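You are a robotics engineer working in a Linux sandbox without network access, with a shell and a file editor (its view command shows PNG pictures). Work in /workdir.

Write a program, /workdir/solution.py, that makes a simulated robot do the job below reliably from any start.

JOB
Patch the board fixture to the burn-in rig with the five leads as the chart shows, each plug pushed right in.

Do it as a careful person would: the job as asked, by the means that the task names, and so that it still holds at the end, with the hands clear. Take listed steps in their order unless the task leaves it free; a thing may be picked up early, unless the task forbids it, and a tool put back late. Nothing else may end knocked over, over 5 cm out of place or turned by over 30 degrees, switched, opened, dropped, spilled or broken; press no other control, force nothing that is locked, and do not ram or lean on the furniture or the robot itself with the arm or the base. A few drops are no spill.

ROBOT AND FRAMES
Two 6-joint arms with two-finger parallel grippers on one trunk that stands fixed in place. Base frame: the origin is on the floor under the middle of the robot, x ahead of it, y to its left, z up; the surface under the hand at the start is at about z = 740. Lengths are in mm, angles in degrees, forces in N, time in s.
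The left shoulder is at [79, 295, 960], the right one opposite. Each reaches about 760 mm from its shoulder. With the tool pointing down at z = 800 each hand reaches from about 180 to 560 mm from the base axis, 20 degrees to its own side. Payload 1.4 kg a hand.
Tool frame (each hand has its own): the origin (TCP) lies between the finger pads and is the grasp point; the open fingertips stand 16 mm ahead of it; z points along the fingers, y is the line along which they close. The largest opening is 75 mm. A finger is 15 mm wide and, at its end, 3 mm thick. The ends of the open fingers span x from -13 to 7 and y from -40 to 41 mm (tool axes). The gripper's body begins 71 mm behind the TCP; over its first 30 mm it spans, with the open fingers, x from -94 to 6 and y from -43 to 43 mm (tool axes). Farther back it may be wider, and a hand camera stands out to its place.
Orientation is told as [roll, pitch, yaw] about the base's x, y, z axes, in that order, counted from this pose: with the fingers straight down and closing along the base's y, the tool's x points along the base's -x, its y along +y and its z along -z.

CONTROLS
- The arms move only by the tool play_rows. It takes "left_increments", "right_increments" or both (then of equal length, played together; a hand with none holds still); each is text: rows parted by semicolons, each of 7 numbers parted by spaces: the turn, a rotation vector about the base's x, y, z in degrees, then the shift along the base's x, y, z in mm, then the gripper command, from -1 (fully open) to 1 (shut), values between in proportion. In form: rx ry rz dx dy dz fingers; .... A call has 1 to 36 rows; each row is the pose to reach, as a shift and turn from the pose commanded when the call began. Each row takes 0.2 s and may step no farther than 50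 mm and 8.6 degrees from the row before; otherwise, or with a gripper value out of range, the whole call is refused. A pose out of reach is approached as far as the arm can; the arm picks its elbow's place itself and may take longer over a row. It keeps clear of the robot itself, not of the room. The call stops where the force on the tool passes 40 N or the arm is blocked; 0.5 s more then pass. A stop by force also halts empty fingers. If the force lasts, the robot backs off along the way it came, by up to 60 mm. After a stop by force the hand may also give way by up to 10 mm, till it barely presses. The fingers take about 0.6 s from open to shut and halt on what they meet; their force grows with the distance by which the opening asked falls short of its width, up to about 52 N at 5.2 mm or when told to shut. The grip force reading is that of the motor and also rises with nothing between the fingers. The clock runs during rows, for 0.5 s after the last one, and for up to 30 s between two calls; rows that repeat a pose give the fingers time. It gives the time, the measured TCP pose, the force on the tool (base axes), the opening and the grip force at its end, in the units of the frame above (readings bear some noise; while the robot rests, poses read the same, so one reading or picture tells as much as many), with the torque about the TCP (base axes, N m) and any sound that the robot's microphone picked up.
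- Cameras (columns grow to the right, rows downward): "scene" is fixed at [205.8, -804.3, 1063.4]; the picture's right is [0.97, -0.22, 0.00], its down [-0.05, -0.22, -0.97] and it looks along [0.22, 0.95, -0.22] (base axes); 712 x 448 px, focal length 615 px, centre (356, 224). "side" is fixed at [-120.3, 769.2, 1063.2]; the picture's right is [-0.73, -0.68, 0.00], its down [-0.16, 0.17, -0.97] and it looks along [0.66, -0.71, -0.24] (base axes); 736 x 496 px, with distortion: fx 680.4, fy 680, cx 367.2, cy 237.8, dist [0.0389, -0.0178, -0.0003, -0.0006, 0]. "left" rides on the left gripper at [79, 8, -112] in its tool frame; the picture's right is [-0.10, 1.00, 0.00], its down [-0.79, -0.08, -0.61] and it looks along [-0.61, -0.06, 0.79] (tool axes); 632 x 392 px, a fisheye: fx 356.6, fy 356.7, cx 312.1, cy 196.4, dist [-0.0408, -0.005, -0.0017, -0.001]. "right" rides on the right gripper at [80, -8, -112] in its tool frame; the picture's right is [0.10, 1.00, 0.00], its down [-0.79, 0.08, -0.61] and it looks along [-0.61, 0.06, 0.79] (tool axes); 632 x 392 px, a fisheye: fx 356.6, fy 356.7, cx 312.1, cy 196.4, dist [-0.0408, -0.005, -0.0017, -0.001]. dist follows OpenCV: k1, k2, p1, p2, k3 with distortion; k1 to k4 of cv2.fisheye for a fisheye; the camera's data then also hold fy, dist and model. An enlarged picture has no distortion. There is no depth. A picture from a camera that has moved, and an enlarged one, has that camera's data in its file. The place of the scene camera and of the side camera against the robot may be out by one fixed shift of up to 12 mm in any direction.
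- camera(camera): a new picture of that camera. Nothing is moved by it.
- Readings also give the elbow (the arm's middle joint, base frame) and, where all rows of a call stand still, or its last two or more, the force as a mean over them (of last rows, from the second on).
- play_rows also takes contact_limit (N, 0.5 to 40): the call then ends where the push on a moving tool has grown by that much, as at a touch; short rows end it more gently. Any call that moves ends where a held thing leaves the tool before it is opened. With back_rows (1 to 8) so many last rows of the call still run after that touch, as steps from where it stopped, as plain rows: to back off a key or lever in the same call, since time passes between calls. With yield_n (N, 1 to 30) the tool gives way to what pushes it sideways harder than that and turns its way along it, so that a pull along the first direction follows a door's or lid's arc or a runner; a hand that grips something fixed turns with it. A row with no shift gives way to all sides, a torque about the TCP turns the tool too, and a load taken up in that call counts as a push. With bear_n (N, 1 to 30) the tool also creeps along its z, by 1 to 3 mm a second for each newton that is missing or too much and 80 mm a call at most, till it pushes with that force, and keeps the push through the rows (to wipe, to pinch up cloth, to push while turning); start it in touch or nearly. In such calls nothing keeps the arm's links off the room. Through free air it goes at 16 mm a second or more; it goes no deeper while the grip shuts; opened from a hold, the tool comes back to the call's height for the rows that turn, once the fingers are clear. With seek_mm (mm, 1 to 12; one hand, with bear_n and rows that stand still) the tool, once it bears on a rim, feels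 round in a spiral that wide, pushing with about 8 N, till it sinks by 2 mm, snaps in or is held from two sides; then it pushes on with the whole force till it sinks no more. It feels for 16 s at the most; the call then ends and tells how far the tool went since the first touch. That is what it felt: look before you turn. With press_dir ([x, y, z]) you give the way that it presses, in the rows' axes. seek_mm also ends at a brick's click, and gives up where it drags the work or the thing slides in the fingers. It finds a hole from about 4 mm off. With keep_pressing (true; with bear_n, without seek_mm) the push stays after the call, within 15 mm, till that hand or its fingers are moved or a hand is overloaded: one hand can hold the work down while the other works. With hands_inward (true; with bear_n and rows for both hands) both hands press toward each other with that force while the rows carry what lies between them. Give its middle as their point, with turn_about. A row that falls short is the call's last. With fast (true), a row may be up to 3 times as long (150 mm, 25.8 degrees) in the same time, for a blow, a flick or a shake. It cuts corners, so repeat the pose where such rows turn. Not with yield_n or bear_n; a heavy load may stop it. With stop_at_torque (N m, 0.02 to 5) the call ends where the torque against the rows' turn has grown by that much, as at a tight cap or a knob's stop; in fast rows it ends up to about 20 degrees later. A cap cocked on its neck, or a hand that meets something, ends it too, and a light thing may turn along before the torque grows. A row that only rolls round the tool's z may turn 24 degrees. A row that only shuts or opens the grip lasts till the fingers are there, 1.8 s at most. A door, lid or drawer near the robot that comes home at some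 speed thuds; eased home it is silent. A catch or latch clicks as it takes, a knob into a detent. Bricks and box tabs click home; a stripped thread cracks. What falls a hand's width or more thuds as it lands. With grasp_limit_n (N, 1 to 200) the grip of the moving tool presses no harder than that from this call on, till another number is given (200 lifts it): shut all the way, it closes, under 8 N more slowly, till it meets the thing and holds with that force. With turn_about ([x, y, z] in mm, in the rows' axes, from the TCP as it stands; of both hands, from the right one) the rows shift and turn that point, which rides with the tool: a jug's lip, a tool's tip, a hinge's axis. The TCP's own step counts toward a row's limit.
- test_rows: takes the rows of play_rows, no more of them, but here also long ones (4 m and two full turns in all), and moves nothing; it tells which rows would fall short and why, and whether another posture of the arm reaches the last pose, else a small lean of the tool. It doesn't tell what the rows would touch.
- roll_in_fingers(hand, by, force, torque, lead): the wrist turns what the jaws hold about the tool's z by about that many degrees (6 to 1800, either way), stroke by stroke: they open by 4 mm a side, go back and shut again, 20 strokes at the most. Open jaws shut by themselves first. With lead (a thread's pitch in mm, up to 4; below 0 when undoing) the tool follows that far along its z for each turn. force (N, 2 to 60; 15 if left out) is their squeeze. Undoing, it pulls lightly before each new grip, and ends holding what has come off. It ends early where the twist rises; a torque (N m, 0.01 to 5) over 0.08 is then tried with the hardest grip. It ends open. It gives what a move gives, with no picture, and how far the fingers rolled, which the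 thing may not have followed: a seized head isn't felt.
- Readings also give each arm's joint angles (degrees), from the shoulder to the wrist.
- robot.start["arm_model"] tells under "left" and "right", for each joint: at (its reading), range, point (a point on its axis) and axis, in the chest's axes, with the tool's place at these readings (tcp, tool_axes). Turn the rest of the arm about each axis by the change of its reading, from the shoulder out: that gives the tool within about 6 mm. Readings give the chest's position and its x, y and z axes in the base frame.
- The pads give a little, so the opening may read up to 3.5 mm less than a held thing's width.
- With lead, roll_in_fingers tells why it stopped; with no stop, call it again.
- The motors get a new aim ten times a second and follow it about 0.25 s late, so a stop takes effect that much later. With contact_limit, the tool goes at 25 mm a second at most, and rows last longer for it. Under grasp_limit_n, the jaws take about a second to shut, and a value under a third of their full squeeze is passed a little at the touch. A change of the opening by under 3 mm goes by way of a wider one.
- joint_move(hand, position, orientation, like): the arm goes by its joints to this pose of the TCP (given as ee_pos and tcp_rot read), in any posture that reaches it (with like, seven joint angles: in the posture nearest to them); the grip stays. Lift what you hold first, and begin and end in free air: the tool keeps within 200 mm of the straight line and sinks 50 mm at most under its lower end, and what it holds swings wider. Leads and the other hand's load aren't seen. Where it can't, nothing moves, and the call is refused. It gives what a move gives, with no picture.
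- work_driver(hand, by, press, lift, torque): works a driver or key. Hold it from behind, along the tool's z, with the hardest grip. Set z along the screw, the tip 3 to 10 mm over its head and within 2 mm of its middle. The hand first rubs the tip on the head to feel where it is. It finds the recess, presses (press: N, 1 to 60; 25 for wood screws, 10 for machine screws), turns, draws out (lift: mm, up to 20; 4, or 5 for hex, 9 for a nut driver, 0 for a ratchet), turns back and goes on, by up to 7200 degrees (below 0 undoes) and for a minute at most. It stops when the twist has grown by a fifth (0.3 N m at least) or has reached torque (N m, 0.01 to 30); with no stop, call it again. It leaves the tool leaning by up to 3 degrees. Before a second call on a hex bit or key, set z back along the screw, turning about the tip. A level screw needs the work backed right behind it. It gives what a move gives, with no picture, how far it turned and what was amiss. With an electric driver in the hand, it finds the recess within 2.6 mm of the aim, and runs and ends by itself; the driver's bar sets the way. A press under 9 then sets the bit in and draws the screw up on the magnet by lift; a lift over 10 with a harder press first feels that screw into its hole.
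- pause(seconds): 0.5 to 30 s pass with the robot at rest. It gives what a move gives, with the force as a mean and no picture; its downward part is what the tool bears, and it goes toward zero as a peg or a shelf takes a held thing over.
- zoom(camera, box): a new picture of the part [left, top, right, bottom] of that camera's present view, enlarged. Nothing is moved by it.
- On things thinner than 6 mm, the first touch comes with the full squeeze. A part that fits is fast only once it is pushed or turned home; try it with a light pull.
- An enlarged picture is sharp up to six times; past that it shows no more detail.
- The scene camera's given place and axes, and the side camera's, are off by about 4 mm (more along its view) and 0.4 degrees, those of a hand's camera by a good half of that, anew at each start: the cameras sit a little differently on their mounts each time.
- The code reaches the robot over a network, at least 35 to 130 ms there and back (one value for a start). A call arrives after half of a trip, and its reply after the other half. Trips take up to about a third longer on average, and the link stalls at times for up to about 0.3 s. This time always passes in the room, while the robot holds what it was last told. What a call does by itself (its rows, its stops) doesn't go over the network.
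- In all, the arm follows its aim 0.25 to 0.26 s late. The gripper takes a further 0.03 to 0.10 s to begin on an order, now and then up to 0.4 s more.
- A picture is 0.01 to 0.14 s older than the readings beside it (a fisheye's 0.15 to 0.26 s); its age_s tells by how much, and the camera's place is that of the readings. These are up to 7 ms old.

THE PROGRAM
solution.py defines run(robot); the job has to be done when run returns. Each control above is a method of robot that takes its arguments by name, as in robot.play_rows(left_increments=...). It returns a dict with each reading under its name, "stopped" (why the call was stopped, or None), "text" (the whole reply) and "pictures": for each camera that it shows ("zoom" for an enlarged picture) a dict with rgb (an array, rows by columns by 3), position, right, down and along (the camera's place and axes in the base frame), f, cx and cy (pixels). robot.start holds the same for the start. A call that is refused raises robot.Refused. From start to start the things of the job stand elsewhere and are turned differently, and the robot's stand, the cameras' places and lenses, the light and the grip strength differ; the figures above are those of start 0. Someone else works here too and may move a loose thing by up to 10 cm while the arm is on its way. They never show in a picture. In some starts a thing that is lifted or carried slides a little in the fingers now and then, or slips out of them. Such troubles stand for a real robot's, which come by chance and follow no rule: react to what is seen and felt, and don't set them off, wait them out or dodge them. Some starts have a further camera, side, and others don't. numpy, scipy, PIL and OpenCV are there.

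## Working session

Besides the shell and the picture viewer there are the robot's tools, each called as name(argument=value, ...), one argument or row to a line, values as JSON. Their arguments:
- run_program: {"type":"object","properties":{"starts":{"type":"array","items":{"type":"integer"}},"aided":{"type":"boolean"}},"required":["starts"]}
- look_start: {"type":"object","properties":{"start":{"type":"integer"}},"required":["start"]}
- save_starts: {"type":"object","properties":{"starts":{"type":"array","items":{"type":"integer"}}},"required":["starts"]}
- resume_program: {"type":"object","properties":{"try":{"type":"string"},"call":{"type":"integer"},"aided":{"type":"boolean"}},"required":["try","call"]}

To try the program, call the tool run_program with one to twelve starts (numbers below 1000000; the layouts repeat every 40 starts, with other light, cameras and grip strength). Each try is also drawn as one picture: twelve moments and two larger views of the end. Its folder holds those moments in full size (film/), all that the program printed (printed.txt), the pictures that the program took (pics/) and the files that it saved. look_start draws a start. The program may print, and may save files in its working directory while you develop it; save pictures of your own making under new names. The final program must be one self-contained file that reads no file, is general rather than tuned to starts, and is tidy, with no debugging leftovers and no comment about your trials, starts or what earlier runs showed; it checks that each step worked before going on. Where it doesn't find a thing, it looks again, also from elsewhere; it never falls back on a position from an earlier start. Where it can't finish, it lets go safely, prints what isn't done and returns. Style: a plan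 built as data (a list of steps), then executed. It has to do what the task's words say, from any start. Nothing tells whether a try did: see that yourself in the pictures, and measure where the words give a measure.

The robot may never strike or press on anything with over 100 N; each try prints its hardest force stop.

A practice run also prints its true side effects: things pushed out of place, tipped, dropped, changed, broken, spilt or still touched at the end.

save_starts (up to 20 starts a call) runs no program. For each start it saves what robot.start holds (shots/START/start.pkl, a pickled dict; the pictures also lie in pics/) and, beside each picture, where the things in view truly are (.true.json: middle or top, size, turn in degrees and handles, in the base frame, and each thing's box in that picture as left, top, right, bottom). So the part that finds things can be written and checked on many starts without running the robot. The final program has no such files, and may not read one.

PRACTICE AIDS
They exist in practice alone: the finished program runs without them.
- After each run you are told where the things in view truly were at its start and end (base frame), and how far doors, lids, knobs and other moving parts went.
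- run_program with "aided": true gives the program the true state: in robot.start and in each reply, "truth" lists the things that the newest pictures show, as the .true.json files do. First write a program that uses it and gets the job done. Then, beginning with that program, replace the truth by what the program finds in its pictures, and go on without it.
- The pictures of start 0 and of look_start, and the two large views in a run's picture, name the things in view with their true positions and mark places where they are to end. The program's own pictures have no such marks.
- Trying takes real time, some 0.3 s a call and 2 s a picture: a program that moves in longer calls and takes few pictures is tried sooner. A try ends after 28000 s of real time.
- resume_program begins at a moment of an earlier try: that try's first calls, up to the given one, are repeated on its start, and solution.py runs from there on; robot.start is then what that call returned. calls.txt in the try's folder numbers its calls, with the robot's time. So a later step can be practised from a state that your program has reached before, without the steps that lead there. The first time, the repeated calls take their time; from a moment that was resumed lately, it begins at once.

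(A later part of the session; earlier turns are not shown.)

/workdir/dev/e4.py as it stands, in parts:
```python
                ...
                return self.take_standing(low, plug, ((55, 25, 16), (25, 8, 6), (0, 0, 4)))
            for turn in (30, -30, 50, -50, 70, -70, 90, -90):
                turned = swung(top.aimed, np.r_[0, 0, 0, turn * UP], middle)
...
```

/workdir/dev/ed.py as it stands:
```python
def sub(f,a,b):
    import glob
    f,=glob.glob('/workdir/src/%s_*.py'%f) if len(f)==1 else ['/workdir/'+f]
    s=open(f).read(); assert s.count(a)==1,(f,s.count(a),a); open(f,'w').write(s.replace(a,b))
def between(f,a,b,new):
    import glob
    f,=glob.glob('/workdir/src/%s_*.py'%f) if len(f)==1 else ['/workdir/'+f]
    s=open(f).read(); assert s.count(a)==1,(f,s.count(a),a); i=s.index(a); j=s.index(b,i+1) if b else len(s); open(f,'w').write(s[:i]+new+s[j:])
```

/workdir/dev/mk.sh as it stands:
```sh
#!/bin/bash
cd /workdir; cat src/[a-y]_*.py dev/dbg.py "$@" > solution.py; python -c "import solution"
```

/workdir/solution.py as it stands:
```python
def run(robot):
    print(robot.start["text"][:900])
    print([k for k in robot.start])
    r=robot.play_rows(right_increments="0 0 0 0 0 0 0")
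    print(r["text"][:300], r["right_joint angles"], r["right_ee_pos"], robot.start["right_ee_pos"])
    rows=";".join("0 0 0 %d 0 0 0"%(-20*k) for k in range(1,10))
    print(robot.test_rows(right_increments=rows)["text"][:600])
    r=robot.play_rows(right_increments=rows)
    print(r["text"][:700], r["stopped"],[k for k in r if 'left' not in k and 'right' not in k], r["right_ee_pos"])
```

```bash
cd /workdir; cat src/e_plug.py src/g_search.py src/h_insert.py src/j_run.py; cat dev/dbg.py dev/res.sh dev/halt_rig.py
```

```text
# ---------------------------------------------------------------- plugs

class Plug:
    """The outline of a plug; origin in its middle, z toward the tip, x and y across its flats."""

    TIP, FRONT, REAR, END = 26.0, 12.0, -16.0, -26.0
    HALF, ROUND, PIN, POINT, COLLAR, TAIL = 6.0, 2.0, 1.72, 1.05, 4.22, 2.76
    # The part that each point of the outline belongs to.
    PARTS = np.array(["pin"] * 20 + ["relief"] * 16 + ["side"] * 24 + ["front"] * 8
                     + ["rear"] * 4 + ["tip"] * 5 + ["end"] * 2)
    ENDS = ["pin", "relief", "front", "rear", "tip", "end"]     # what the fingers leave in sight
    ABOVE_PANEL = ["relief", "side", "front", "rear", "end"]

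    @classmethod
    def outline(cls, view, pose):
        """Pixels and outward normals of the silhouette, with the plug at pose in the camera."""
        eye, inner = pose.into(np.zeros(3)), cls.HALF - cls.ROUND
        toward = unit(eye * [1, 1, 0])
        aside = np.cross(UP, toward)
        points, normals = [], []
        for heights, radii in ((np.linspace(cls.FRONT + 2, cls.TIP - 2.5, 10), np.full(10, cls.PIN)),
                               (np.linspace(cls.REAR - 1, cls.END + 1, 8),
                                np.linspace(cls.COLLAR, cls.TAIL, 10)[1:-1])):
            for side in (aside, -aside):
                points.append(np.outer(heights, UP) + np.outer(radii, side))
                normals.append(np.tile(side, (len(heights), 1)))
        for side in (aside, -aside):
            corner = inner * np.tanh(40 * side) + cls.ROUND * side
            points.append(np.outer(np.linspace(cls.FRONT - 2.2, cls.REAR + 2.2, 12), UP) + corner)
            normals.append(np.tile(side, (12, 1)))
        rims = ((cls.FRONT, 1, [-4, -3.4, -2.8, -2.2, 2.2, 2.8, 3.4, 4], inner, cls.ROUND),
                (cls.REAR, -1, [-4.2, -3.8, 3.8, 4.2], inner, cls.ROUND),
                (cls.TIP, 1, [-0.6, -0.3, 0, 0.3, 0.6], cls.POINT, 0), (cls.END, -1, [-2.2, 2.2], 1.5, 0))
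        for height, sign, across, half, radius in rims:
            normal = sign * unit(np.cross(eye - height * UP, aside))
            way, offsets = np.sign(normal @ toward) * toward, np.outer(across, aside)
            depth = np.full(len(across), half)
            if radius:
                depth = np.clip(((half + 0.3 - offsets * np.sign(way)) / (np.abs(way) + 1e-6)).min(1), 0, 9) - 0.3
            points.append((height - sign * radius) * UP + radius * normal + offsets + np.outer(depth, way))
            normals.append(np.tile(normal, (len(across), 1)))
        points, normals = np.vstack(points), np.vstack(normals)
        pixels = view.pixels(pose.out(points))
        return pixels, unit(view.pixels(pose.out(points + 0.1 * normals)) - pixels)


def plug_axes(pin, across):
    """Axes of a plug with this direction of its pin and a flat facing about across."""
    pin = unit(pin)
    across = unit(across - (across @ pin) * pin)
    return np.c_[np.cross(across, pin), across, pin]


def seen_axis(rough, sights):
    """A plug's rough direction, corrected by sights (its pose, the camera's place), which tell it across the view."""
    normals = unit([np.cross(pose.p - eye, pose.R[:, 2]) for pose, eye in sights])
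    return unit(np.linalg.solve(np.eye(3) + 100 * normals.T @ normals, rough))


def seen_middle(sights):
    """The point where the lines of sight to a plug meet."""
    weights = [np.eye(3) - 0.97 * np.outer(*[unit(pose.p - eye)] * 2) for pose, eye in sights]
    return np.linalg.solve(sum(weights), sum(weight @ pose.p for weight, (pose, _) in zip(weights, sights)))


def agree(*sights):
    """Whether two sights of a plug show the same thing."""
    middle = seen_middle(sights)
    return all(norm(np.cross(middle - eye, unit(pose.p - eye))) < 6 and norm(middle - pose.p) < 35
               for pose, eye in sights)


def fit_plug(view, pose, spread, parts=None):
    """Fits a plug's pose in the camera to the picture; spread is in mm and degrees in its own axes.

    Gives the pose and the share of the outline that was found.
    """
    usable = np.isin(Plug.PARTS, parts) if parts else np.ones(len(Plug.PARTS), bool)
    per_mm = view.focal[0] / pose.p[2]

    def outline(x):
        return Plug.outline(view, pose @ Pose(x[:3], rot(x[3:])))

    x, _, found = fit_outline(view, outline, np.zeros(len(usable)), np.zeros(6), spread,
                              np.maximum(np.array([1.5, 1.0, 0.7, 0.5, 0.3]) * per_mm, 1.5), usable=usable)
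    return pose @ Pose(x[:3], rot(x[3:])), found[usable].mean()


def match_plug(view, poses, reach, parts=None, keep=3):
    """Slides plugs at these poses in the camera over the picture, by up to reach mm.

    Gives the best matches as (score, pose); the score tells how well the edges' directions agree.
    """
    usable = np.isin(Plug.PARTS, parts) if parts else np.ones(len(Plug.PARTS), bool)
    scale = min(1.0, 2.5 * np.mean([pose.p[2] for pose in poses]) / view.focal[0])
    small = cv2.resize(view.smooth(0.6 / scale), None, fx=scale, fy=scale, interpolation=cv2.INTER_AREA)
    down, right = np.gradient(np.log(small + 20), axis=(0, 1))
    field = ((right + 1j * down) ** 2).mean(-1)
    span = int(reach * scale * view.focal[0] / poses[0].p[2]) + 1
    field, matches = np.pad(field / (np.abs(field) + 0.008 ** 2), 2 * span), []
    agreement = [np.float32((field * np.exp(-2j * np.pi * k / 24)).real) for k in range(24)]
    for pose in poses:
        pixels, normals = (part[usable] for part in Plug.outline(view, pose))
        corners = np.floor(pixels * scale).astype(int) + span
        score = np.zeros((2 * span + 1, 2 * span + 1), np.float32)
        for (column, row), k in zip(corners, np.round(np.angle(normals @ [1, 1j]) * 24 / np.pi).astype(int) % 24):
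            patch = agreement[k][max(row, 0):, max(column, 0):][:len(score), :len(score)]
            if min(row, column) >= 0 and patch.shape == score.shape:
                score += patch
        score = cv2.GaussianBlur(score, (0, 0), 0.8) / usable.sum()
        shift = (np.array(np.unravel_index(score.argmax(), score.shape))[::-1] - span) / scale
        ray, before = view.rays(view.pixels(pose.p) + shift), unit(pose.p)
        matches.append((score.max(), Pose(ray * norm(pose.p), rot(np.degrees(np.cross(before, ray))) @ pose.R)))
    return sorted(matches, key=lambda match: -match[0])[:keep]


def best_fit(view, poses, reach, spread, parts=None):
    """The best of the matches after fitting: its pose in the camera, the share found and its score."""
    return max(((*fit_plug(view, pose, spread, parts), score) for score, pose in match_plug(view, poses, reach, parts)),
               key=lambda fit: fit[1] + fit[2])


# ---------------------------------------------------------------- finding plugs that lie about

# How each colour stands out, as weights of the logarithms of red, green and blue.
TINTS = {"red": (1, -1, 0), "yellow": (0.5, 0.3, -0.8), "blue": (-0.3, -0.9, 1.2),
         "white": (0.5, 0.2, 0.3), "black": (-0.2, -0.5, -0.3)}


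def lying(point, yaw):
    return Pose(point, plug_axes(level(yaw), UP))


def plug_colour(view, pose):
    """The colour of a lying plug at this pose in the camera."""
    image, ring = view.smooth(0.6), circle(24)[:, [0, 2, 1]] * [22, 0, 36]
    body, ground = (sample(image, view.pixels(pose.out(p))) for p in (np.outer(np.linspace(-12, 8, 9), UP), ring))
    return colour_name(np.median(body, axis=0), np.median(ground.max(1)))


def plug_blobs(view, colour, bench, near, count=12):
    """Spots of a plug's size and colour as (pixel, yaw)."""
    step = 2.0
    image, visible, points = view.flattened(Pose((TABLE + 10) * UP), np.arange(150, 820, step),
                                            np.arange(-540, 540, step))
    centre, radius = (view.pose.p, 620) if near is None else (near, 150)
    visible &= np.linalg.norm(points - centre, axis=-1) < radius
    for share in (0, 0.15, 0.3):
        visible &= ~bench.in_chart(points + share * (view.pose.p - points))
    tint, scores = np.log(image + 15) @ np.float32(TINTS[colour]), []
    grid = np.stack(np.mgrid[-14:15, -14:15], -1) * step
    for yaw in range(0, 180, 15):
        along, across = grid @ level(yaw)[:2], grid @ level(yaw + 90)[:2]

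        def mean(u, v, length, width):
            patch = np.float32((np.abs(along - u) < length / 2) & (np.abs(across - v) < width / 2))
            return cv2.filter2D(tint, -1, patch / patch.sum())

        body = np.min([mean(u, v, 12, 5) for u in (-6, 6) for v in (-2.5, 2.5)], axis=0)
        flanks = [mean(0, v, 26, 4) for v in (-11, 11)] + [mean(u, 0, 6, 16) for u in (-22, 22)]
        scores.append(body - np.sort(flanks, axis=0)[2:].mean(0))
    score = np.max(scores, axis=0) * ndimage.minimum_filter(visible, 7)
    peaks = np.argwhere((score == ndimage.maximum_filter(score, 11)) & (score > 0.05))
    peaks = sorted(map(tuple, peaks), key=lambda peak: -score[peak])[:count]
    return [(view.project(points[peak]), 15 * np.argmax([s[peak] for s in scores])) for peak in peaks]


def plug_guesses(view, colour, bench, near=None):
    """Likely poses of lying plugs of a colour, the likeliest first."""
    guesses = []
    for pixel, yaw in plug_blobs(view, colour, bench, near):
        point = view.on_height(pixel, bench.height(view.on_height(pixel, FIXTURE_TOP + Plug.HALF)) + Plug.HALF)
        poses = [view.pose.inverse() @ lying(point, yaw + end + turn) for end in (0, 180) for turn in (-10, -5, 0, 5, 10)]
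        score, pose = match_plug(view, poses, 6)[0]
        if score > 0.36 and plug_colour(view, pose) == colour:
            guesses.append((score, view.pose @ pose))
    return [pose for _, pose in sorted(guesses, key=lambda guess: -guess[0])]


# ---------------------------------------------------------------- holding and plugging in

SLANT = 55.0    # between the fingers and a plug that is held for plugging in


def held_pose(angle):
    """The place in the tool for a plug whose pin makes this angle with the fingers."""
    return Pose([-0.5, 0, 10 + 0.13 * abs(90 - abs(angle))], rot([0, angle, 0]))


def held_angle(arm):
    return float(np.degrees(np.arctan2(arm.plug.R[0, 2], arm.plug.R[2, 2])))


def holds_well(arm):
    """Whether the hand holds a plug so that it can push it right in."""
    if not arm.plug or arm.misses > 1:
        return False
    corner = arm.plug.into([6, 0, 16])
    return -15 < held_angle(arm) - SLANT < 9 and -6 < corner[2] < Plug.FRONT - 1 and abs(corner[0]) < 14


def grasp(plug, across, angle=SLANT):
    """The tool's pose for taking a plug with the fingers closing along across."""
    return Pose(plug.p, plug_axes(plug.R[:, 2], across)) @ held_pose(angle).inverse()


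def upright(plug, tip, yaw):
    """The tool's pose at which a plug held thus points straight down with its tip here."""
    axes = slanted(yaw, SLANT)
    axes = rot(np.degrees(np.cross(axes @ plug.R[:, 2], -UP))) @ axes
    return Pose(tip - axes @ plug.out(Plug.TIP * UP), axes)


def find_in_hand(arm, view, guess, reach, turns=(0,)):
    """The pose in the tool of the plug between the fingers, and the share of it that was found."""
    middle, pin = guess.p * [1, 0, 1], guess.R[:, 2] * [1, 0, 1]
    twist = max(0.0, np.degrees(np.arcsin(min(1, (arm.width + 1.05) / 16.97))) - 45)
    eye, axes = unit(middle - arm.mount.p), plug_axes(pin, np.array([0, 1.0, 0]))
    poses = [arm.mount.inverse() @ Pose(middle + depth * eye, rot([0, turn, 0]) @ axes @ rot([0, 0, roll]))
             for depth in (-4, 0, 4) for turn in turns for roll in (twist, -twist)]
    pose, share, _ = best_fit(view, poses, reach, (3, 3, 3, 2, 0.7, 2), Plug.ENDS)
    return arm.mount @ pose, share


class Insertion:
    """Guides a held plug into a socket by the hand's camera.

    The camera tells the tip's distance only roughly, so the tip is set down short of the hole
    and drawn lightly along the line of sight till it drops in.
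    """

    STEPS, IN_HOLE, HOME = 17, -2.1, -13.0
    # Where each sweep ends, ahead of the socket and beside it, and the force on the tip.
    SWEEPS = ((8, 0, 1), (-5, 0, 1.3), (10, 0.9, 1), (-7, -0.9, 1.3), (12, 0, 1.6), (-9, 1.7, 1.3),
              (12, -1.7, 1.3), (-11, 0, 1.6), (14, 0, 2))

    def __init__(self, body, arm, panel, index, yaw):
        self.body, self.arm, self.panel, self.socket = body, arm, panel, panel.socket(index)
        self.axes, self.slack = rot([0, 0, yaw]), None
        self.goal = upright(arm.plug, self.socket, yaw)

    def follow_plug(self, view, parts):
        """Keeps up with the plug's place in the fingers."""
        arm = self.arm
        pose, share = fit_plug(view, arm.mount.inverse() @ arm.plug, (1, 1, 1, 1, 0.3, 2), parts)
        arm.plug = arm.mount @ pose
        if share < 0.6 and parts == Plug.ENDS:
            other, better = find_in_hand(arm, view, arm.plug, 12, SLANT - held_angle(arm) + np.arange(-12, 7, 6))
            if better > max(share + 0.15, 0.55):
                arm.plug = other
                if not holds_well(arm):
                    raise Trouble("the plug has slid in the fingers")

    def measure(self, parts=Plug.ENDS):
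        """Where the tip is from the socket's mouth: ahead, beside and above. Renews the goal."""
        arm, beside = self.arm, 45 * self.axes[:, 1]
        view = self.body.look(arm, [(arm.pose @ arm.plug).out(-36 * UP), self.socket - 8 * UP,
                                    self.socket + beside, self.socket - beside])
        told = view.pose
        for reach in (3, 10):
            view.pose = told @ (self.slack or Pose())
            if track(view, [self.panel], reach, (4, 4, 4, 0.5, 0.5, 0.5))[0] > 0.5:
                self.slack = told.inverse() @ view.pose
                break
        if not self.slack:
            raise Trouble("the socket is not in sight")
        self.follow_plug(view, parts)
        plug = told @ self.slack @ arm.mount.inverse() @ arm.plug
        miss = plug.out(Plug.TIP * UP) - self.socket
        self.goal = swung(arm.pose, np.r_[-miss, np.degrees(np.cross(plug.R[:, 2], -UP))],
                          (arm.pose @ arm.plug).out(Plug.TIP * UP))
        return miss @ self.axes

    def stroke(self, start, end, forces):
        """Takes the tip from one place to another while it presses down with these forces."""
        arm, path = self.arm, []
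        for place, force in zip(np.linspace(start, end, len(forces)), forces):
            joints = arm.reach(self.goal.moved(self.axes @ place), arm.aim)
            path.append(arm.pushing(joints, arm.plug.out(Plug.TIP * UP), -force * UP))
        self.body.play({arm: self.body.shaken(path, 0.9) + path[-1:] * 2}, pressing=True)

    def push_home(self, tip):
        """Pushes ever harder till the plug has snapped in and is seen to be down; false if it isn't in the hole."""
        self.body.heard = ""
        for force in (6, 8, 11, 14, 18, 22):
            home = [*tip[:2], -16]
            self.stroke(tip, home, [force] * 10)
            snapped = "snap" in self.body.heard
            if snapped:
                self.stroke(home, home, [force + 3] * 4)
            tip = self.measure(["relief", "front", "rear", "end"])
            if snapped and tip[2] < self.HOME or tip[2] > 2 * self.IN_HOLE:
                break
        return snapped or tip[2] < self.HOME

    def run(self):
        self.body.move(self.arm, self.goal.moved(45 * UP), self.goal.moved(16 * UP), settle=True)
        self.measure()
        place = np.array([-1.0, 0, -2])
        self.stroke(place + 13 * UP, place, np.clip(np.linspace(-2, 1, self.STEPS), 0, 1))
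        tip = self.measure()
        for ahead, beside, force in self.SWEEPS:
            if tip[2] < self.IN_HOLE:
                if self.push_home(tip):
                    return
                break
            start, place = place, np.array([ahead, np.clip(place[1] + 0.7 * (beside - tip[1]), -5, 5), -2])
            self.stroke(start, place, [force + (tip[2] > 1)] * self.STEPS)
            tip = self.measure()
        self.stroke(tip * [1, 1, 0], tip * [1, 1, 0] + 16 * UP, [0] * 8)
        self.arm.misses += 1
        raise Trouble("the plug did not go in")


# ---------------------------------------------------------------- the plan

def execute(job, plan):
    """Runs a plan: a list of (steps, their arguments, attempts). After a trouble the steps begin again."""
    for steps, arguments, attempts in plan:
        for _ in range(attempts):
            try:
                for step in steps:
                    step(*arguments)
                break
            except Trouble as trouble:
                print(step.__doc__.format(*(lead.colour for lead in arguments)) + ":", trouble)
                with contextlib.suppress(Trouble):
                    job.recover()


def run(robot):
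    job = Job(robot)
    execute(job, [((job.survey, job.read), (), 3)])
    patch = (job.fetch, job.share, job.connect_rig, job.connect_fixture)
    stages = ((patch, 4), ((job.put_down,), 2), ((job.let_go,), 2))
    # A lead that resists is laid down and taken up afresh, and once more after all the others.
    plan = [(steps, (lead,), attempts) for rounds in (3, 2) for lead in job.leads for steps, attempts in rounds * stages]
    execute(job, plan)
    missing = [f"the {lead.colour} lead's plug at the {end}" for lead in job.leads for end in lead.open_ends()]
    if missing or not job.leads:
        print("Not done:", ", ".join(missing) or "no lead is patched")
    else:
        print("All leads are patched as the chart shows.")
import pickle,functools,traceback
np.set_printoptions(precision=1,suppress=True,linewidth=200)
LOG=[]; DBG={'tag':None,'truth':None,'n':0}; TXT=[]
def note(*a): TXT.append('%4d '%DBG['n']+' '.join(str(x) for x in a))
_call,_pic=Body.call,Body.picture
def call(s,control,**kw):
    r=_call(s,control,**kw); DBG['n']+=1
    LOG.append(('move',{a.name:a.aim.copy() for a in s.arms},{k:v for k,v in r.items() if k not in('pictures','text')}))
    odd=[(k,r[k]) for k in r if 'reach' in k or 'short' in k or 'heard' in k]
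    if r['stopped'] or odd: note('  STOP',r['stopped'],odd)
    return r
def picture(s,name,box=None):
    r=s.robot.camera(camera=name) if box is None else s.robot.zoom(camera=name,box=box)
    DBG['truth']=r.get('truth'); DBG['n']+=1
    LOG.append(('pic',DBG['n'],name,DBG['tag'],{a.name:dict(q=a.joints.copy(),tool=(a.pose.p,a.pose.R),cam=((a.pose@a.mount).p,(a.pose@a.mount).R),mount=(a.mount.p,a.mount.R),width=a.width,aim=a.aim.copy(),errors=a.errors.copy(),plug=a.plug and (a.plug.p,a.plug.R)) for a in s.arms},r.get('truth')))
    return r['pictures'][name if box is None else 'zoom']
Body.call,Body.picture=call,picture
def desc(H): return H and '%s a%.0f s%.0f r%.0f'%(H.p,np.degrees(np.arctan2(H.R[0,2],H.R[2,2])),np.degrees(H.R[1,2]),(np.degrees(np.arctan2(H.R[1,0],H.R[1,1]))+45)%90-45)
def tnear(p):
    L=[t for t in DBG['truth'] or [] if 'plug' in t['name']]
    if not L: return ''
    t=min(L,key=lambda t:norm(t['centre']-p)); return 'T:%s %s t%s'%(t['name'][:3],np.array(t['centre'])-p,t['tilt'])
def hook(owner,name,after=None,before=None,tag=None):
    f=getattr(owner,name) if owner else globals()[name]
    @functools.wraps(f)
    def g(*a,**k):
        old=DBG['tag']
        if tag: DBG['tag']=tag
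        if before: before(*a,**k)
        try: r=f(*a,**k)
        finally: DBG['tag']=old
        if after: after(r,*a,**k)
        return r
    setattr(owner,name,g) if owner else globals().update({name:g})
hook(None,'best_fit',lambda r,*a,**k:DBG.update(fit='sh%.2f sc%.2f'%r[1:]))
hook(None,'fit_plug',lambda r,*a,**k:DBG.update(ps=r[1]))
hook(None,'track',lambda r,*a,**k:DBG.update(tr=r[0]))
hook(Job,'survey',lambda r,j:note('fix',j.bench.fixture.pose.p,'%.1f'%heading(j.bench.fixture.pose.R[:,0]),[j.bench.count(a) for a in j.arms]),tag='survey')
hook(Job,'read',lambda r,j:note('chart',[(l.colour,*l.sockets.values()) for l in j.leads],j.bench.chart.p,'%.0f'%heading(j.bench.chart.R[:,0])),tag='chart')
hook(Job,'plugs_in_sight',tag='search')
hook(Job,'sight_lying',lambda r,j,a,p,c,reach,*x:note(' lying',reach,r and r[0].p,r and '%.0f dip%.0f q%.2f'%(heading(r[0].R[:,2]),np.degrees(r[0].R[2,2]),r[1]),DBG['fit'],tnear((r[0] if r else p).p)),tag='lying')
hook(Job,'choose_grasp',lambda r,*a:r and note(' grasp',r[0].name,r[1].p,r[2]))
hook(Job,'sight_standing',lambda r,j,a,p,reach,*x:note(' standing',reach,r[0].p,r[0].p-p.p,'tilt',np.degrees(np.arcsin(r[0].R[:2,2])),DBG['fit'],tnear(r[0].p)),tag='standing')
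hook(Job,'take_standing',before=lambda j,a,p,*l:note(' take yaw %.0f'%heading(-p.R[:,0]),'tilt %.0f az %.0f'%(np.degrees(np.arccos(-p.R[2,2])),heading(p.R[:,2]))))
hook(Job,'close_on',lambda r,j,a,p:note(' held',a.name,a.width,desc(a.plug),'from',desc(p),DBG['fit']),tag='held')
hook(Insertion,'measure',lambda r,s,*a:note('  tip',r,'tr%.2f ps%.2f'%(DBG['tr'],DBG['ps']),desc(s.arm.plug),'F',s.arm.force@s.axes,tnear(s.socket+12*UP)),tag='insert')
def ckpt(name):
    def before(j,*a):
        if a and len(getattr(a[0],'seated',()))==2: return
        note(name.upper(),*[l.colour for l in a if hasattr(l,'colour')])
        rb,j.body.robot=j.body.robot,None; CK[DBG['n']]=pickle.dumps(j); j.body.robot=rb; DBG['job']=j
    return before
CK={}
import sys,types
_m=sys.modules['ckmod']=types.ModuleType('ckmod')
for _c in (Job,Lead,Body,Arm,Bench,Panel,Pose,View): _c.__module__='ckmod'; setattr(_m,_c.__name__,_c)
for n in ('survey','fetch','share','connect_rig','connect_fixture','recover','unplug','hang'): hook(Job,n,before=ckpt(n))
_print=print
def print(*a): note('##',*a); _print('[%d]'%DBG['n'],' '.join(map(str,a))[:130])
_run=run
RESUME=None
class Halt(BaseException): pass
def verdict(robot,j):
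    T={}
    for c in ('scene','left','right'):
        for t in robot.camera(camera=c).get('truth') or []:
            if 'plug' in t['name']: T[t['name'],tuple(t['centre'])]=t
    if not T: return
    S=[(e,i,p.socket(i)) for e,p in j.panels.items() for i in range(p.count)]
    C=np.array([k[1] for k in T]); near=lambda c:min(S,key=lambda s:norm((s[2]-c)[:2]))
    off=np.median([near(c)[2]-c for c in C],axis=0); out=[]
    want={'red':(6,4),'black':(4,2),'yellow':(2,3),'blue':(3,0),'white':(0,1)}
    for (n,c),t in sorted(T.items()):
        e,i,p=near(c+off); ok=want[n[:-5]][e=='fixture']==i and norm((p-c-off)[:2])<8 and c[2]<(809.5 if e=='rig' else 784.5) and c[2]>780 and t['tilt']<6
        if not ok: out.append('%s %s%d %s t%d'%(n[:3],e[0],i,np.array(c),t['tilt']))
    print('VERDICT',len(T),'seen;',out or 'OK')
def run(robot):
    global Job
    if RESUME:
        j=pickle.loads(RESUME[1]); j.body.robot=robot; DBG['n']=RESUME[0]; DBG['job']=j; J=Job; Job=lambda r:j
        for a in j.arms: a.read(robot.start)
        if not hasattr(j,'missed'): j.missed=[]; j.places={arm: (lying([400, arm.side * 320, 746], -90 * arm.side), (SLANT, 0)) for arm in j.arms}
    try: _run(robot); verdict(robot,DBG['job'])
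    except Halt: pass
    except Exception: note(traceback.format_exc()); _print(traceback.format_exc()[-600:])
    finally:
        j=DBG['job']; open('notes.txt','w').write('\n'.join(TXT)+'\n'); pickle.dump(CK,open('ck.pkl','wb'))
        pickle.dump(({**robot.start,'extra':[p.pose and (p.pose.p,p.pose.R) for p in j.bench.panels]},LOG),open('log.pkl','wb'))
#!/bin/bash
# res.sh RUN CALL [extra files]
cd /workdir; r=$1; n=$2; shift 2
python -c "
import pickle;ck=pickle.load(open('runs/$r/ck.pkl','rb'));assert $n in ck,sorted(ck);print('RESUME=',($n,ck[$n]))" > dev/_res.py && dev/mk.sh dev/_res.py "$@"
def _h(j,l):
    if 'rig' not in l.seated: raise Halt
Job.connect_rig=_h
_w=Body.call
def _c(s,control,**kw):
    r=_w(s,control,**kw)
    if all(a.plug for a in s.arms): note('   both',*[(a.pose@a.plug).p for a in s.arms],'d%.0f'%norm(np.subtract(*[(a.pose@a.plug).p for a in s.arms])),*[a.force for a in s.arms])
    return r
Body.call=_c
```

```bash
cd /workdir; python - <<'E'
import sys; sys.path.insert(0,'dev')
from ed import *
sub('i','for turn in (30, -30, 50, -50, 70, -70, 90, -90):','for turn in top.side * np.array([-30, 30, -45, 45, -60, 60]):')
E
dev/res.sh 030_start14 56 dev/halt_rig.py; echo ok
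```

```text
ok
```

resume_program(
  try="030_start14",
  call=56,
  aided=true,
)

```text
start 14: the program ran to its end; ended at 239 s after 36 calls; force stops 0; side effects: patch white lead a is still touched; patch white lead b is still touched; patch white lead is still touched; picture: runs/035_start14/film.png
truly, at the start (base frame, mm): red lead middle [434.0, -338.0, 743.0]; red plug middle [461.0, -238.0, 746.0], turned -42.0 degrees; red plug middle [417.0, -236.0, 746.0], turned -35.0 degrees; black lead middle [596.0, 359.0, 743.0]; black plug middle [586.0, 256.0, 746.0], turned -111.0 degrees; black plug middle [544.0, 269.0, 746.0], turned -102.0 degrees; yellow lead middle [374.0, 285.0, 743.0]; yellow plug middle [357.0, 183.0, 746.0], turned -87.0 degrees; yellow plug middle [316.0, 199.0, 746.0], turned -115.0 degrees; blue lead middle [463.0, 304.0, 743.0]; blue plug middle [494.0, 205.0, 746.0], turned -78.0 degrees; blue plug middle [450.0, 201.0, 746.0], turned -112.0 degrees; white lead middle [594.0, -305.0, 743.0]; white plug middle [667.0, -231.0, 746.0], turned -91.0 degrees; white plug middle [630.0, -207.0, 746.0], turned -87.0 degrees; patch chart middle [733.0, 84.0, 873.0], turned -90.0 degrees
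truly, at the end (base frame, mm): red lead middle [427.0, -337.0, 743.0]; red plug middle [460.0, -238.0, 746.0], turned 145.0 degrees; red plug middle [417.0, -236.0, 746.0], turned -15.0 degrees; black lead middle [596.0, 359.0, 743.0]; black plug middle [586.0, 256.0, 746.0], turned -111.0 degrees; black plug middle [544.0, 269.0, 746.0], turned -102.0 degrees; yellow lead middle [374.0, 285.0, 743.0]; yellow plug middle [357.0, 183.0, 746.0], turned -87.0 degrees; yellow plug middle [316.0, 199.0, 746.0], turned -115.0 degrees; blue lead middle [463.0, 304.0, 743.0]; blue plug middle [494.0, 205.0, 746.0], turned -78.0 degrees; blue plug middle [450.0, 201.0, 746.0], turned -112.0 degrees; white lead middle [333.0, 58.0, 1066.0]; white plug middle [355.0, 113.0, 1190.0], turned 5.0 degrees; white plug middle [343.0, 58.0, 891.0], turned 21.0 degrees; patch chart middle [733.0, 84.0, 873.0], turned -90.0 degrees
```

```bash
cd /workdir; ls runs | tail -3; grep -v '   both' runs/035_start14/notes.txt | cut -c1-200; grep both runs/035_start14/notes.txt | cut -c1-160
```

```text
033_start14
034_start14
035_start14
  56 SURVEY
  56 fix [460.3  14.  771.1] -0.9 [7, 7]
  56 chart [('white', 0, 1), ('yellow', 2, 3), ('blue', 3, 0), ('black', 4, 2), ('red', 6, 4)] [669.3  77.9 740.1] -1
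  56 FETCH white
  56 SHARE white
  56 HANG
  60  standing 40 [ 352.7 -182.8  877.9] [ -2.6 -17.3  -2.5] tilt [ 2.6 -1.5] sh0.91 sc0.67 T:whi [-3.7  7.8 -0.9] t2
  63  standing 40 [ 356.1 -184.6  879.9] [  0.8 -19.1  -0.5] tilt [1.4 1. ] sh0.81 sc0.64 T:whi [-8.1 12.6 -2.9] t2
  63  take yaw -55 tilt 3 az -18
  65  standing 16 [ 354.8 -178.5  880.1] [1.6 2.3 0.6] tilt [ 2.4 -1. ] sh0.84 sc0.65 T:whi [-6.8  6.5 -3.1] t2
  67  standing 6 [ 353.5 -177.5  880. ] [-1.3  1.  -0.2] tilt [ 2.4 -0.8] sh0.89 sc0.78 T:whi [-5.5  6.5 -2. ] t2
  69  standing 4 [ 355.4 -177.6  879.8] [ 1.9 -0.  -0.2] tilt [2.  0.1] sh0.92 sc0.75 T:whi [-5.4  6.6 -1.8] t2
  71  held left 11.0 [ 0.8  0.1 16.8] a56 s-0 r0 from [ 0.4  1.1 17.5] a55 s0 r-0 sh0.89 sc0.72
  71 HANG
  80  standing 40 [342.4  55.9 885.9] [-13.3  -3.   -2.1] tilt [ 2.2 -0.6] sh0.80 sc0.61 T:whi [-5.4  0.1  5.1] t28
  83  standing 40 [344.9  52.7 891.9] [-10.8  -6.2   3.9] tilt [  5.1 -28.2] sh0.87 sc0.64 T:whi [-7.9  3.3 -0.9] t28
  84  take yaw 18 tilt 27 az -75
  86  standing 16 [344.4  51.2 893.1] [0.7 0.3 3.3] tilt [  5.8 -26.3] sh0.78 sc0.67 T:whi [-7.4  4.8 -2.1] t28
  88  standing 6 [342.6  51.  892.7] [-1.8 -0.2 -0.4] tilt [  5.9 -26.4] sh0.78 sc0.71 T:whi [-5.6  5.  -1.7] t28
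  90  standing 4 [347.7  49.5 893.6] [ 5.1 -1.4  0.9] tilt [  6.1 -27.1] sh0.76 sc0.66 T:whi [-5.7  4.5 -1.6] t28
  92  held right 10.9 [-4.4  0.3 20.4] a55 s0 r-0 from [-3.  -2.5 18.6] a55 s-1 r0 sh0.78 sc0.69
  72    both [ 369.7   80.5 1013.1] [ 372.2  -75.8 1029.2] d157 [-0.1 -2.6 -1.1] [1.4 2.6 3.1]
  73    both [ 365.1  111.5 1187.9] [371.   17.4 922.3] d282 [-0.2  2.  -2.1] [-2.8 -0.3 -0.1]
  74    both [ 364.7  111.9 1187.9] [380.9   6.3 877.2] d329 [-0.3  2.1 -3.4] [0.5 0.1 0.7]
```

View /workdir/runs/035_start14/film.png

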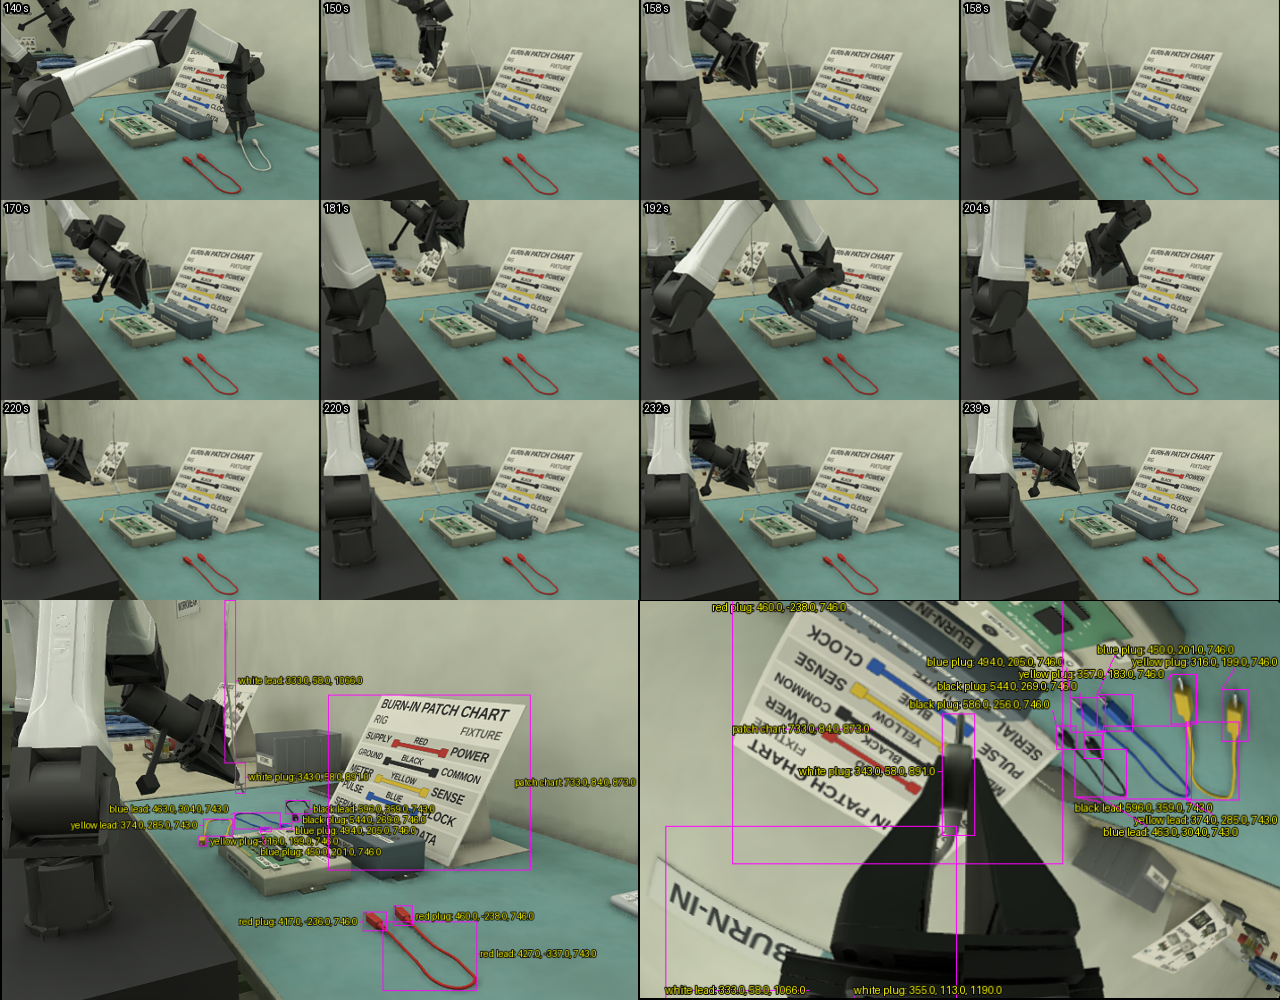

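```bash
cd /workdir; dev/mk.sh; cp -r src dev/src_036; echo ok
```

```text
ok
```

run_program(
  starts=[3,6,10,14,26,0],
  aided=true,
)

```text
start 3: the program ran to its end; ended at 1818 s after 642 calls; force stops 0; side effects: none; picture: runs/036_start3/film.png
truly, at the start (base frame, mm): red lead middle [370.0, -271.0, 743.0]; red plug middle [424.0, -182.0, 746.0], turned -58.0 degrees; red plug middle [382.0, -168.0, 746.0], turned -51.0 degrees; black lead middle [664.0, 386.0, 743.0]; black plug middle [715.0, 296.0, 746.0], turned -76.0 degrees; black plug middle [673.0, 282.0, 746.0], turned -67.0 degrees; yellow lead middle [429.0, 406.0, 745.0]; yellow plug middle [408.0, 304.0, 746.0], turned -115.0 degrees; yellow plug middle [368.0, 323.0, 746.0], turned -115.0 degrees; blue lead middle [432.0, 387.0, 744.0]; blue plug middle [498.0, 308.0, 746.0], turned -175.0 degrees; blue plug middle [459.0, 288.0, 746.0], turned 165.0 degrees; white lead middle [585.0, -255.0, 743.0]; white plug middle [556.0, -155.0, 746.0], turned -30.0 degrees; white plug middle [517.0, -176.0, 746.0], turned -26.0 degrees
truly, at the end (base frame, mm): red lead middle [500.0, 200.0, 818.0]; red plug middle [453.0, 150.0, 784.0], turned 22.0 degrees; red plug middle [555.0, 178.0, 808.0], turned -46.0 degrees; black lead middle [524.0, 41.0, 864.0]; black plug middle [453.0, 70.0, 784.0], turned -158.0 degrees; black plug middle [555.0, 106.0, 808.0], turned 137.0 degrees; yellow lead middle [503.0, 30.0, 849.0]; yellow plug middle [453.0, 110.0, 784.0], turned -158.0 degrees; yellow plug middle [555.0, 34.0, 808.0], turned 135.0 degrees; blue lead middle [508.0, 52.0, 882.0]; blue plug middle [555.0, 70.0, 808.0], turned -47.0 degrees; blue plug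 middle [453.0, -10.0, 784.0], turned 21.0 degrees; white lead middle [500.0, -1.0, 807.0]; white plug middle [453.0, 30.0, 784.0], turned -29.0 degrees; white plug middle [555.0, -38.0, 808.0], turned -45.0 degrees
[56] Pick up the white lead: the white plug is no longer there
[215] Plug the yellow lead into the rig: the plug did not go in
[242] Plug the yellow lead into the rig: the plug did not go in
[321] Pick up the blue lead: left hand out of reach, approached as far as the arm can
[408] Plug the blue lead into the rig: the plug did not go in
[435] Plug the blue lead into the rig: the plug did not go in
[639] All leads are patched as the chart shows.
[639] VERDICT 10 seen; OK

start 6: the program ran to its end; ended at 1435 s after 530 calls; force stops 0; side effects: none; picture: runs/036_start6/film.png
truly, at the start (base frame, mm): red lead middle [397.0, -377.0, 743.0]; red plug middle [419.0, -275.0, 746.0], turned -39.0 degrees; red plug middle [375.0, -275.0, 746.0], turned -32.0 degrees; black lead middle [515.0, 218.0, 743.0]; black plug middle [590.0, 146.0, 746.0], turned -53.0 degrees; black plug middle [553.0, 121.0, 746.0], turned -58.0 degrees; yellow lead middle [384.0, 330.0, 744.0]; yellow plug middle [361.0, 221.0, 746.0], turned 5.0 degrees; yellow plug middle [321.0, 258.0, 746.0], turned -28.0 degrees; blue lead middle [416.0, 329.0, 744.0]; blue plug middle [462.0, 238.0, 746.0], turned -151.0 degrees; blue plug middle [424.0, 226.0, 746.0], turned -78.0 degrees; white lead middle [507.0, -332.0, 743.0]; white plug middle [534.0, -231.0, 746.0], turned -62.0 degrees; white plug middle [490.0, -229.0, 746.0], turned -58.0 degrees; patch chart middle [690.0, -135.0, 873.0], turned -93.0 degrees
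truly, at the end (base frame, mm): red lead middle [466.0, 116.0, 829.0]; red plug middle [403.0, 50.0, 784.0], turned -21.0 degrees; red plug middle [505.0, 78.0, 808.0], turned 47.0 degrees; black lead middle [458.0, 41.0, 825.0]; black plug middle [403.0, -30.0, 784.0], turned -111.0 degrees; black plug middle [505.0, 6.0, 808.0], turned 135.0 degrees; yellow lead middle [457.0, -5.0, 888.0]; yellow plug middle [505.0, -66.0, 808.0], turned 136.0 degrees; yellow plug middle [403.0, 10.0, 784.0], turned -65.0 degrees; blue lead middle [482.0, -107.0, 820.0]; blue plug middle [403.0, -110.0, 784.0], turned 159.0 degrees; blue plug middle [505.0, -30.0, 808.0], turned -90.0 degrees; white lead middle [455.0, -85.0, 886.0]; white plug middle [505.0, -138.0, 808.0], turned 45.0 degrees; white plug middle [403.0, -70.0, 784.0], turned -22.0 degrees
[213] Plug the black lead into the fixture: the plug did not go in
[228] Plug the black lead into the fixture: the plug did not go in
[527] All leads are patched as the chart shows.
[527] VERDICT 10 seen; OK

start 10: the program ran to its end; ended at 1348 s after 510 calls; force stops 1, the hardest at 40 N; side effects: none; picture: runs/036_start10/film.png
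truly, at the start (base frame, mm): red lead middle [353.0, -245.0, 743.0]; red plug middle [426.0, -171.0, 746.0], turned -72.0 degrees; red plug middle [389.0, -148.0, 746.0], turned -64.0 degrees; black lead middle [559.0, 352.0, 743.0]; black plug middle [560.0, 249.0, 746.0], turned -105.0 degrees; black plug middle [517.0, 258.0, 746.0], turned -96.0 degrees; yellow lead middle [373.0, 353.0, 744.0]; yellow plug middle [327.0, 259.0, 746.0], turned -43.0 degrees; yellow plug middle [294.0, 290.0, 746.0], turned -82.0 degrees; blue lead middle [406.0, 376.0, 743.0]; blue plug middle [473.0, 297.0, 746.0], turned -18.0 degrees; blue plug middle [434.0, 276.0, 746.0], turned -61.0 degrees; white lead middle [526.0, -325.0, 743.0]; white plug middle [527.0, -221.0, 746.0], turned -47.0 degrees; white plug middle [484.0, -230.0, 746.0], turned -43.0 degrees; patch chart middle [721.0, -30.0, 873.0], turned -76.0 degrees
truly, at the end (base frame, mm): red lead middle [474.0, 64.0, 843.0]; red plug middle [403.0, 100.0, 784.0], turned -66.0 degrees; red plug middle [505.0, 128.0, 808.0], turned 45.0 degrees; black lead middle [450.0, 69.0, 825.0]; black plug middle [505.0, 56.0, 808.0], turned 178.0 degrees; black plug middle [403.0, 20.0, 784.0], turned -159.0 degrees; yellow lead middle [443.0, -20.0, 844.0]; yellow plug middle [505.0, -16.0, 808.0], turned 134.0 degrees; yellow plug middle [403.0, 60.0, 784.0], turned -127.0 degrees; blue lead middle [444.0, 2.0, 813.0]; blue plug middle [505.0, 20.0, 808.0], turned -43.0 degrees; blue plug middle [403.0, -60.0, 784.0], turned -37.0 degrees; white lead middle [450.0, -69.0, 885.0]; white plug middle [505.0, -88.0, 808.0], turned -45.0 degrees; white plug middle [403.0, -21.0, 784.0], turned 19.0 degrees
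[127] Pick up the yellow lead: the yellow plug is no longer there
[237] Take the plugs of the blue lead in both hands: stopped in row 19 (left hand): the force on the tool passed its limit at 40 N (the 
[259] Take the plugs of the blue lead in both hands: the fingers missed the plug
[325] Pick up the black lead: the black plug is no longer there
[507] All leads are patched as the chart shows.
[507] VERDICT 10 seen; OK

start 14: the program ran to its end; ended at 1126 s after 427 calls; force stops 0; side effects: none; picture: runs/036_start14/film.png
truly, at the start (base frame, mm): red lead middle [434.0, -338.0, 743.0]; red plug middle [461.0, -238.0, 746.0], turned -42.0 degrees; red plug middle [417.0, -236.0, 746.0], turned -35.0 degrees; black lead middle [596.0, 359.0, 743.0]; black plug middle [586.0, 256.0, 746.0], turned -111.0 degrees; black plug middle [544.0, 269.0, 746.0], turned -102.0 degrees; yellow lead middle [374.0, 285.0, 743.0]; yellow plug middle [357.0, 183.0, 746.0], turned -87.0 degrees; yellow plug middle [316.0, 199.0, 746.0], turned -115.0 degrees; blue lead middle [463.0, 304.0, 743.0]; blue plug middle [494.0, 205.0, 746.0], turned -78.0 degrees; blue plug middle [450.0, 201.0, 746.0], turned -112.0 degrees; white lead middle [594.0, -305.0, 743.0]; white plug middle [667.0, -231.0, 746.0], turned -91.0 degrees; white plug middle [630.0, -207.0, 746.0], turned -87.0 degrees; patch chart middle [733.0, 84.0, 873.0], turned -90.0 degrees
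truly, at the end (base frame, mm): red lead middle [499.0, 155.0, 825.0]; red plug middle [453.0, 100.0, 784.0], turned 21.0 degrees; red plug middle [555.0, 128.0, 808.0], turned -45.0 degrees; black lead middle [528.0, 15.0, 881.0]; black plug middle [453.0, 20.0, 784.0], turned -159.0 degrees; black plug middle [555.0, 56.0, 808.0], turned 169.0 degrees; yellow lead middle [503.0, -26.0, 825.0]; yellow plug middle [453.0, 60.0, 784.0], turned -159.0 degrees; yellow plug middle [555.0, -16.0, 808.0], turned 134.0 degrees; blue lead middle [506.0, -37.0, 886.0]; blue plug middle [555.0, 20.0, 808.0], turned 134.0 degrees; blue plug middle [453.0, -60.0, 784.0], turned -160.0 degrees; white lead middle [499.0, -111.0, 839.0]; white plug middle [555.0, -88.0, 808.0], turned 43.0 degrees; white plug middle [453.0, -20.0, 784.0], turned 23.0 degrees
[424] All leads are patched as the chart shows.
[424] VERDICT 10 seen; OK

start 26: the program ran to its end; ended at 1266 s after 474 calls; force stops 0; side effects: none; picture: runs/036_start26/film.png
truly, at the start (base frame, mm): red lead middle [292.0, -139.0, 743.0]; red plug middle [345.0, -50.0, 746.0], turned -58.0 degrees; red plug middle [303.0, -36.0, 746.0], turned -50.0 degrees; black lead middle [576.0, 422.0, 743.0]; black plug middle [615.0, 326.0, 746.0], turned -84.0 degrees; black plug middle [572.0, 318.0, 746.0], turned -74.0 degrees; yellow lead middle [410.0, 396.0, 743.0]; yellow plug middle [379.0, 298.0, 746.0], turned -68.0 degrees; yellow plug middle [340.0, 318.0, 746.0], turned 79.0 degrees; blue lead middle [486.0, 443.0, 744.0]; blue plug middle [470.0, 340.0, 746.0], turned -41.0 degrees; blue plug middle [428.0, 358.0, 746.0], turned -110.0 degrees; white lead middle [397.0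, -161.0, 743.0]; white plug middle [456.0, -75.0, 746.0], turned -81.0 degrees; white plug middle [415.0, -59.0, 746.0], turned -77.0 degrees
truly, at the end (base frame, mm): red lead middle [505.0, 241.0, 816.0]; red plug middle [453.0, 200.0, 784.0], turned 21.0 degrees; red plug middle [555.0, 228.0, 808.0], turned -2.0 degrees; black lead middle [502.0, 110.0, 881.0]; black plug middle [555.0, 156.0, 808.0], turned 139.0 degrees; black plug middle [453.0, 120.0, 784.0], turned -158.0 degrees; yellow lead middle [495.0, 97.0, 876.0]; yellow plug middle [555.0, 84.0, 808.0], turned 137.0 degrees; yellow plug middle [453.0, 160.0, 784.0], turned -160.0 degrees; blue lead middle [540.0, 39.0, 850.0]; blue plug middle [453.0, 40.0, 784.0], turned -159.0 degrees; blue plug middle [555.0, 120.0, 808.0], turned 136.0 degrees; white lead middle [500.0, 49.0, 810.0]; white plug middle [453.0, 80.0, 784.0], turned 22.0 degrees; white plug middle [555.0, 12.0, 808.0], turned -5.0 degrees
[161] Pick up the yellow lead: the yellow plug is no longer there
[471] All leads are patched as the chart shows.
[471] VERDICT 10 seen; OK

start 0: the program ran to its end; ended at 1461 s after 538 calls; force stops 0; side effects: none; picture: runs/036_start0/film.png
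truly, at the start (base frame, mm): red lead middle [262.0, -232.0, 743.0]; red plug middle [327.0, -152.0, 746.0], turned -66.0 degrees; red plug middle [288.0, -132.0, 746.0], turned -58.0 degrees; black lead middle [560.0, 399.0, 743.0]; black plug middle [537.0, 298.0, 746.0], turned -119.0 degrees; black plug middle [497.0, 317.0, 746.0], turned -109.0 degrees; yellow lead middle [214.0, 323.0, 743.0]; yellow plug middle [278.0, 242.0, 746.0], turned -52.0 degrees; yellow plug middle [238.0, 222.0, 746.0], turned -113.0 degrees; blue lead middle [415.0, 331.0, 743.0]; blue plug middle [410.0, 228.0, 746.0], turned -99.0 degrees; blue plug middle [367.0, 239.0, 746.0], turned -132.0 degrees; white lead middle [466.0, -233.0, 743.0]; white plug middle [530.0, -151.0, 746.0], turned -85.0 degrees; white plug middle [491.0, -132.0, 746.0], turned -81.0 degrees
truly, at the end (base frame, mm): red lead middle [435.0, 176.0, 880.0]; red plug middle [403.0, 150.0, 784.0], turned 22.0 degrees; red plug middle [505.0, 178.0, 808.0], turned -47.0 degrees; black lead middle [475.0, 65.0, 883.0]; black plug middle [403.0, 70.0, 784.0], turned -159.0 degrees; black plug middle [505.0, 106.0, 808.0], turned 169.0 degrees; yellow lead middle [445.0, 23.0, 843.0]; yellow plug middle [505.0, 34.0, 808.0], turned 134.0 degrees; yellow plug middle [403.0, 110.0, 784.0], turned -122.0 degrees; blue lead middle [488.0, -10.0, 856.0]; blue plug middle [403.0, -10.0, 784.0], turned -159.0 degrees; blue plug middle [505.0, 70.0, 808.0], turned 134.0 degrees; white lead middle [436.0, -58.0, 841.0]; white plug middle [505.0, -38.0, 808.0], turned 43.0 degrees; white plug middle [403.0, 30.0, 784.0], turned 21.0 degrees
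[394] Take the plugs of the red lead in both hands: the plug is not where it should be
[407] Take the plugs of the red lead in both hands: the plug is not where it should be
[439] Take the plugs of the red lead in both hands: the plug is not where it should be
[455] Take the plugs of the red lead in both hands: the plug is not where it should be
[459] Put down what is still held of the red lead: the left hand cannot reach [ 242. -245. 1098.]
[461] Put down what is still held of the red lead: the left hand cannot reach [ 242. -245. 1098.]
[535] All leads are patched as the chart shows.
[535] VERDICT 10 seen; OK
```

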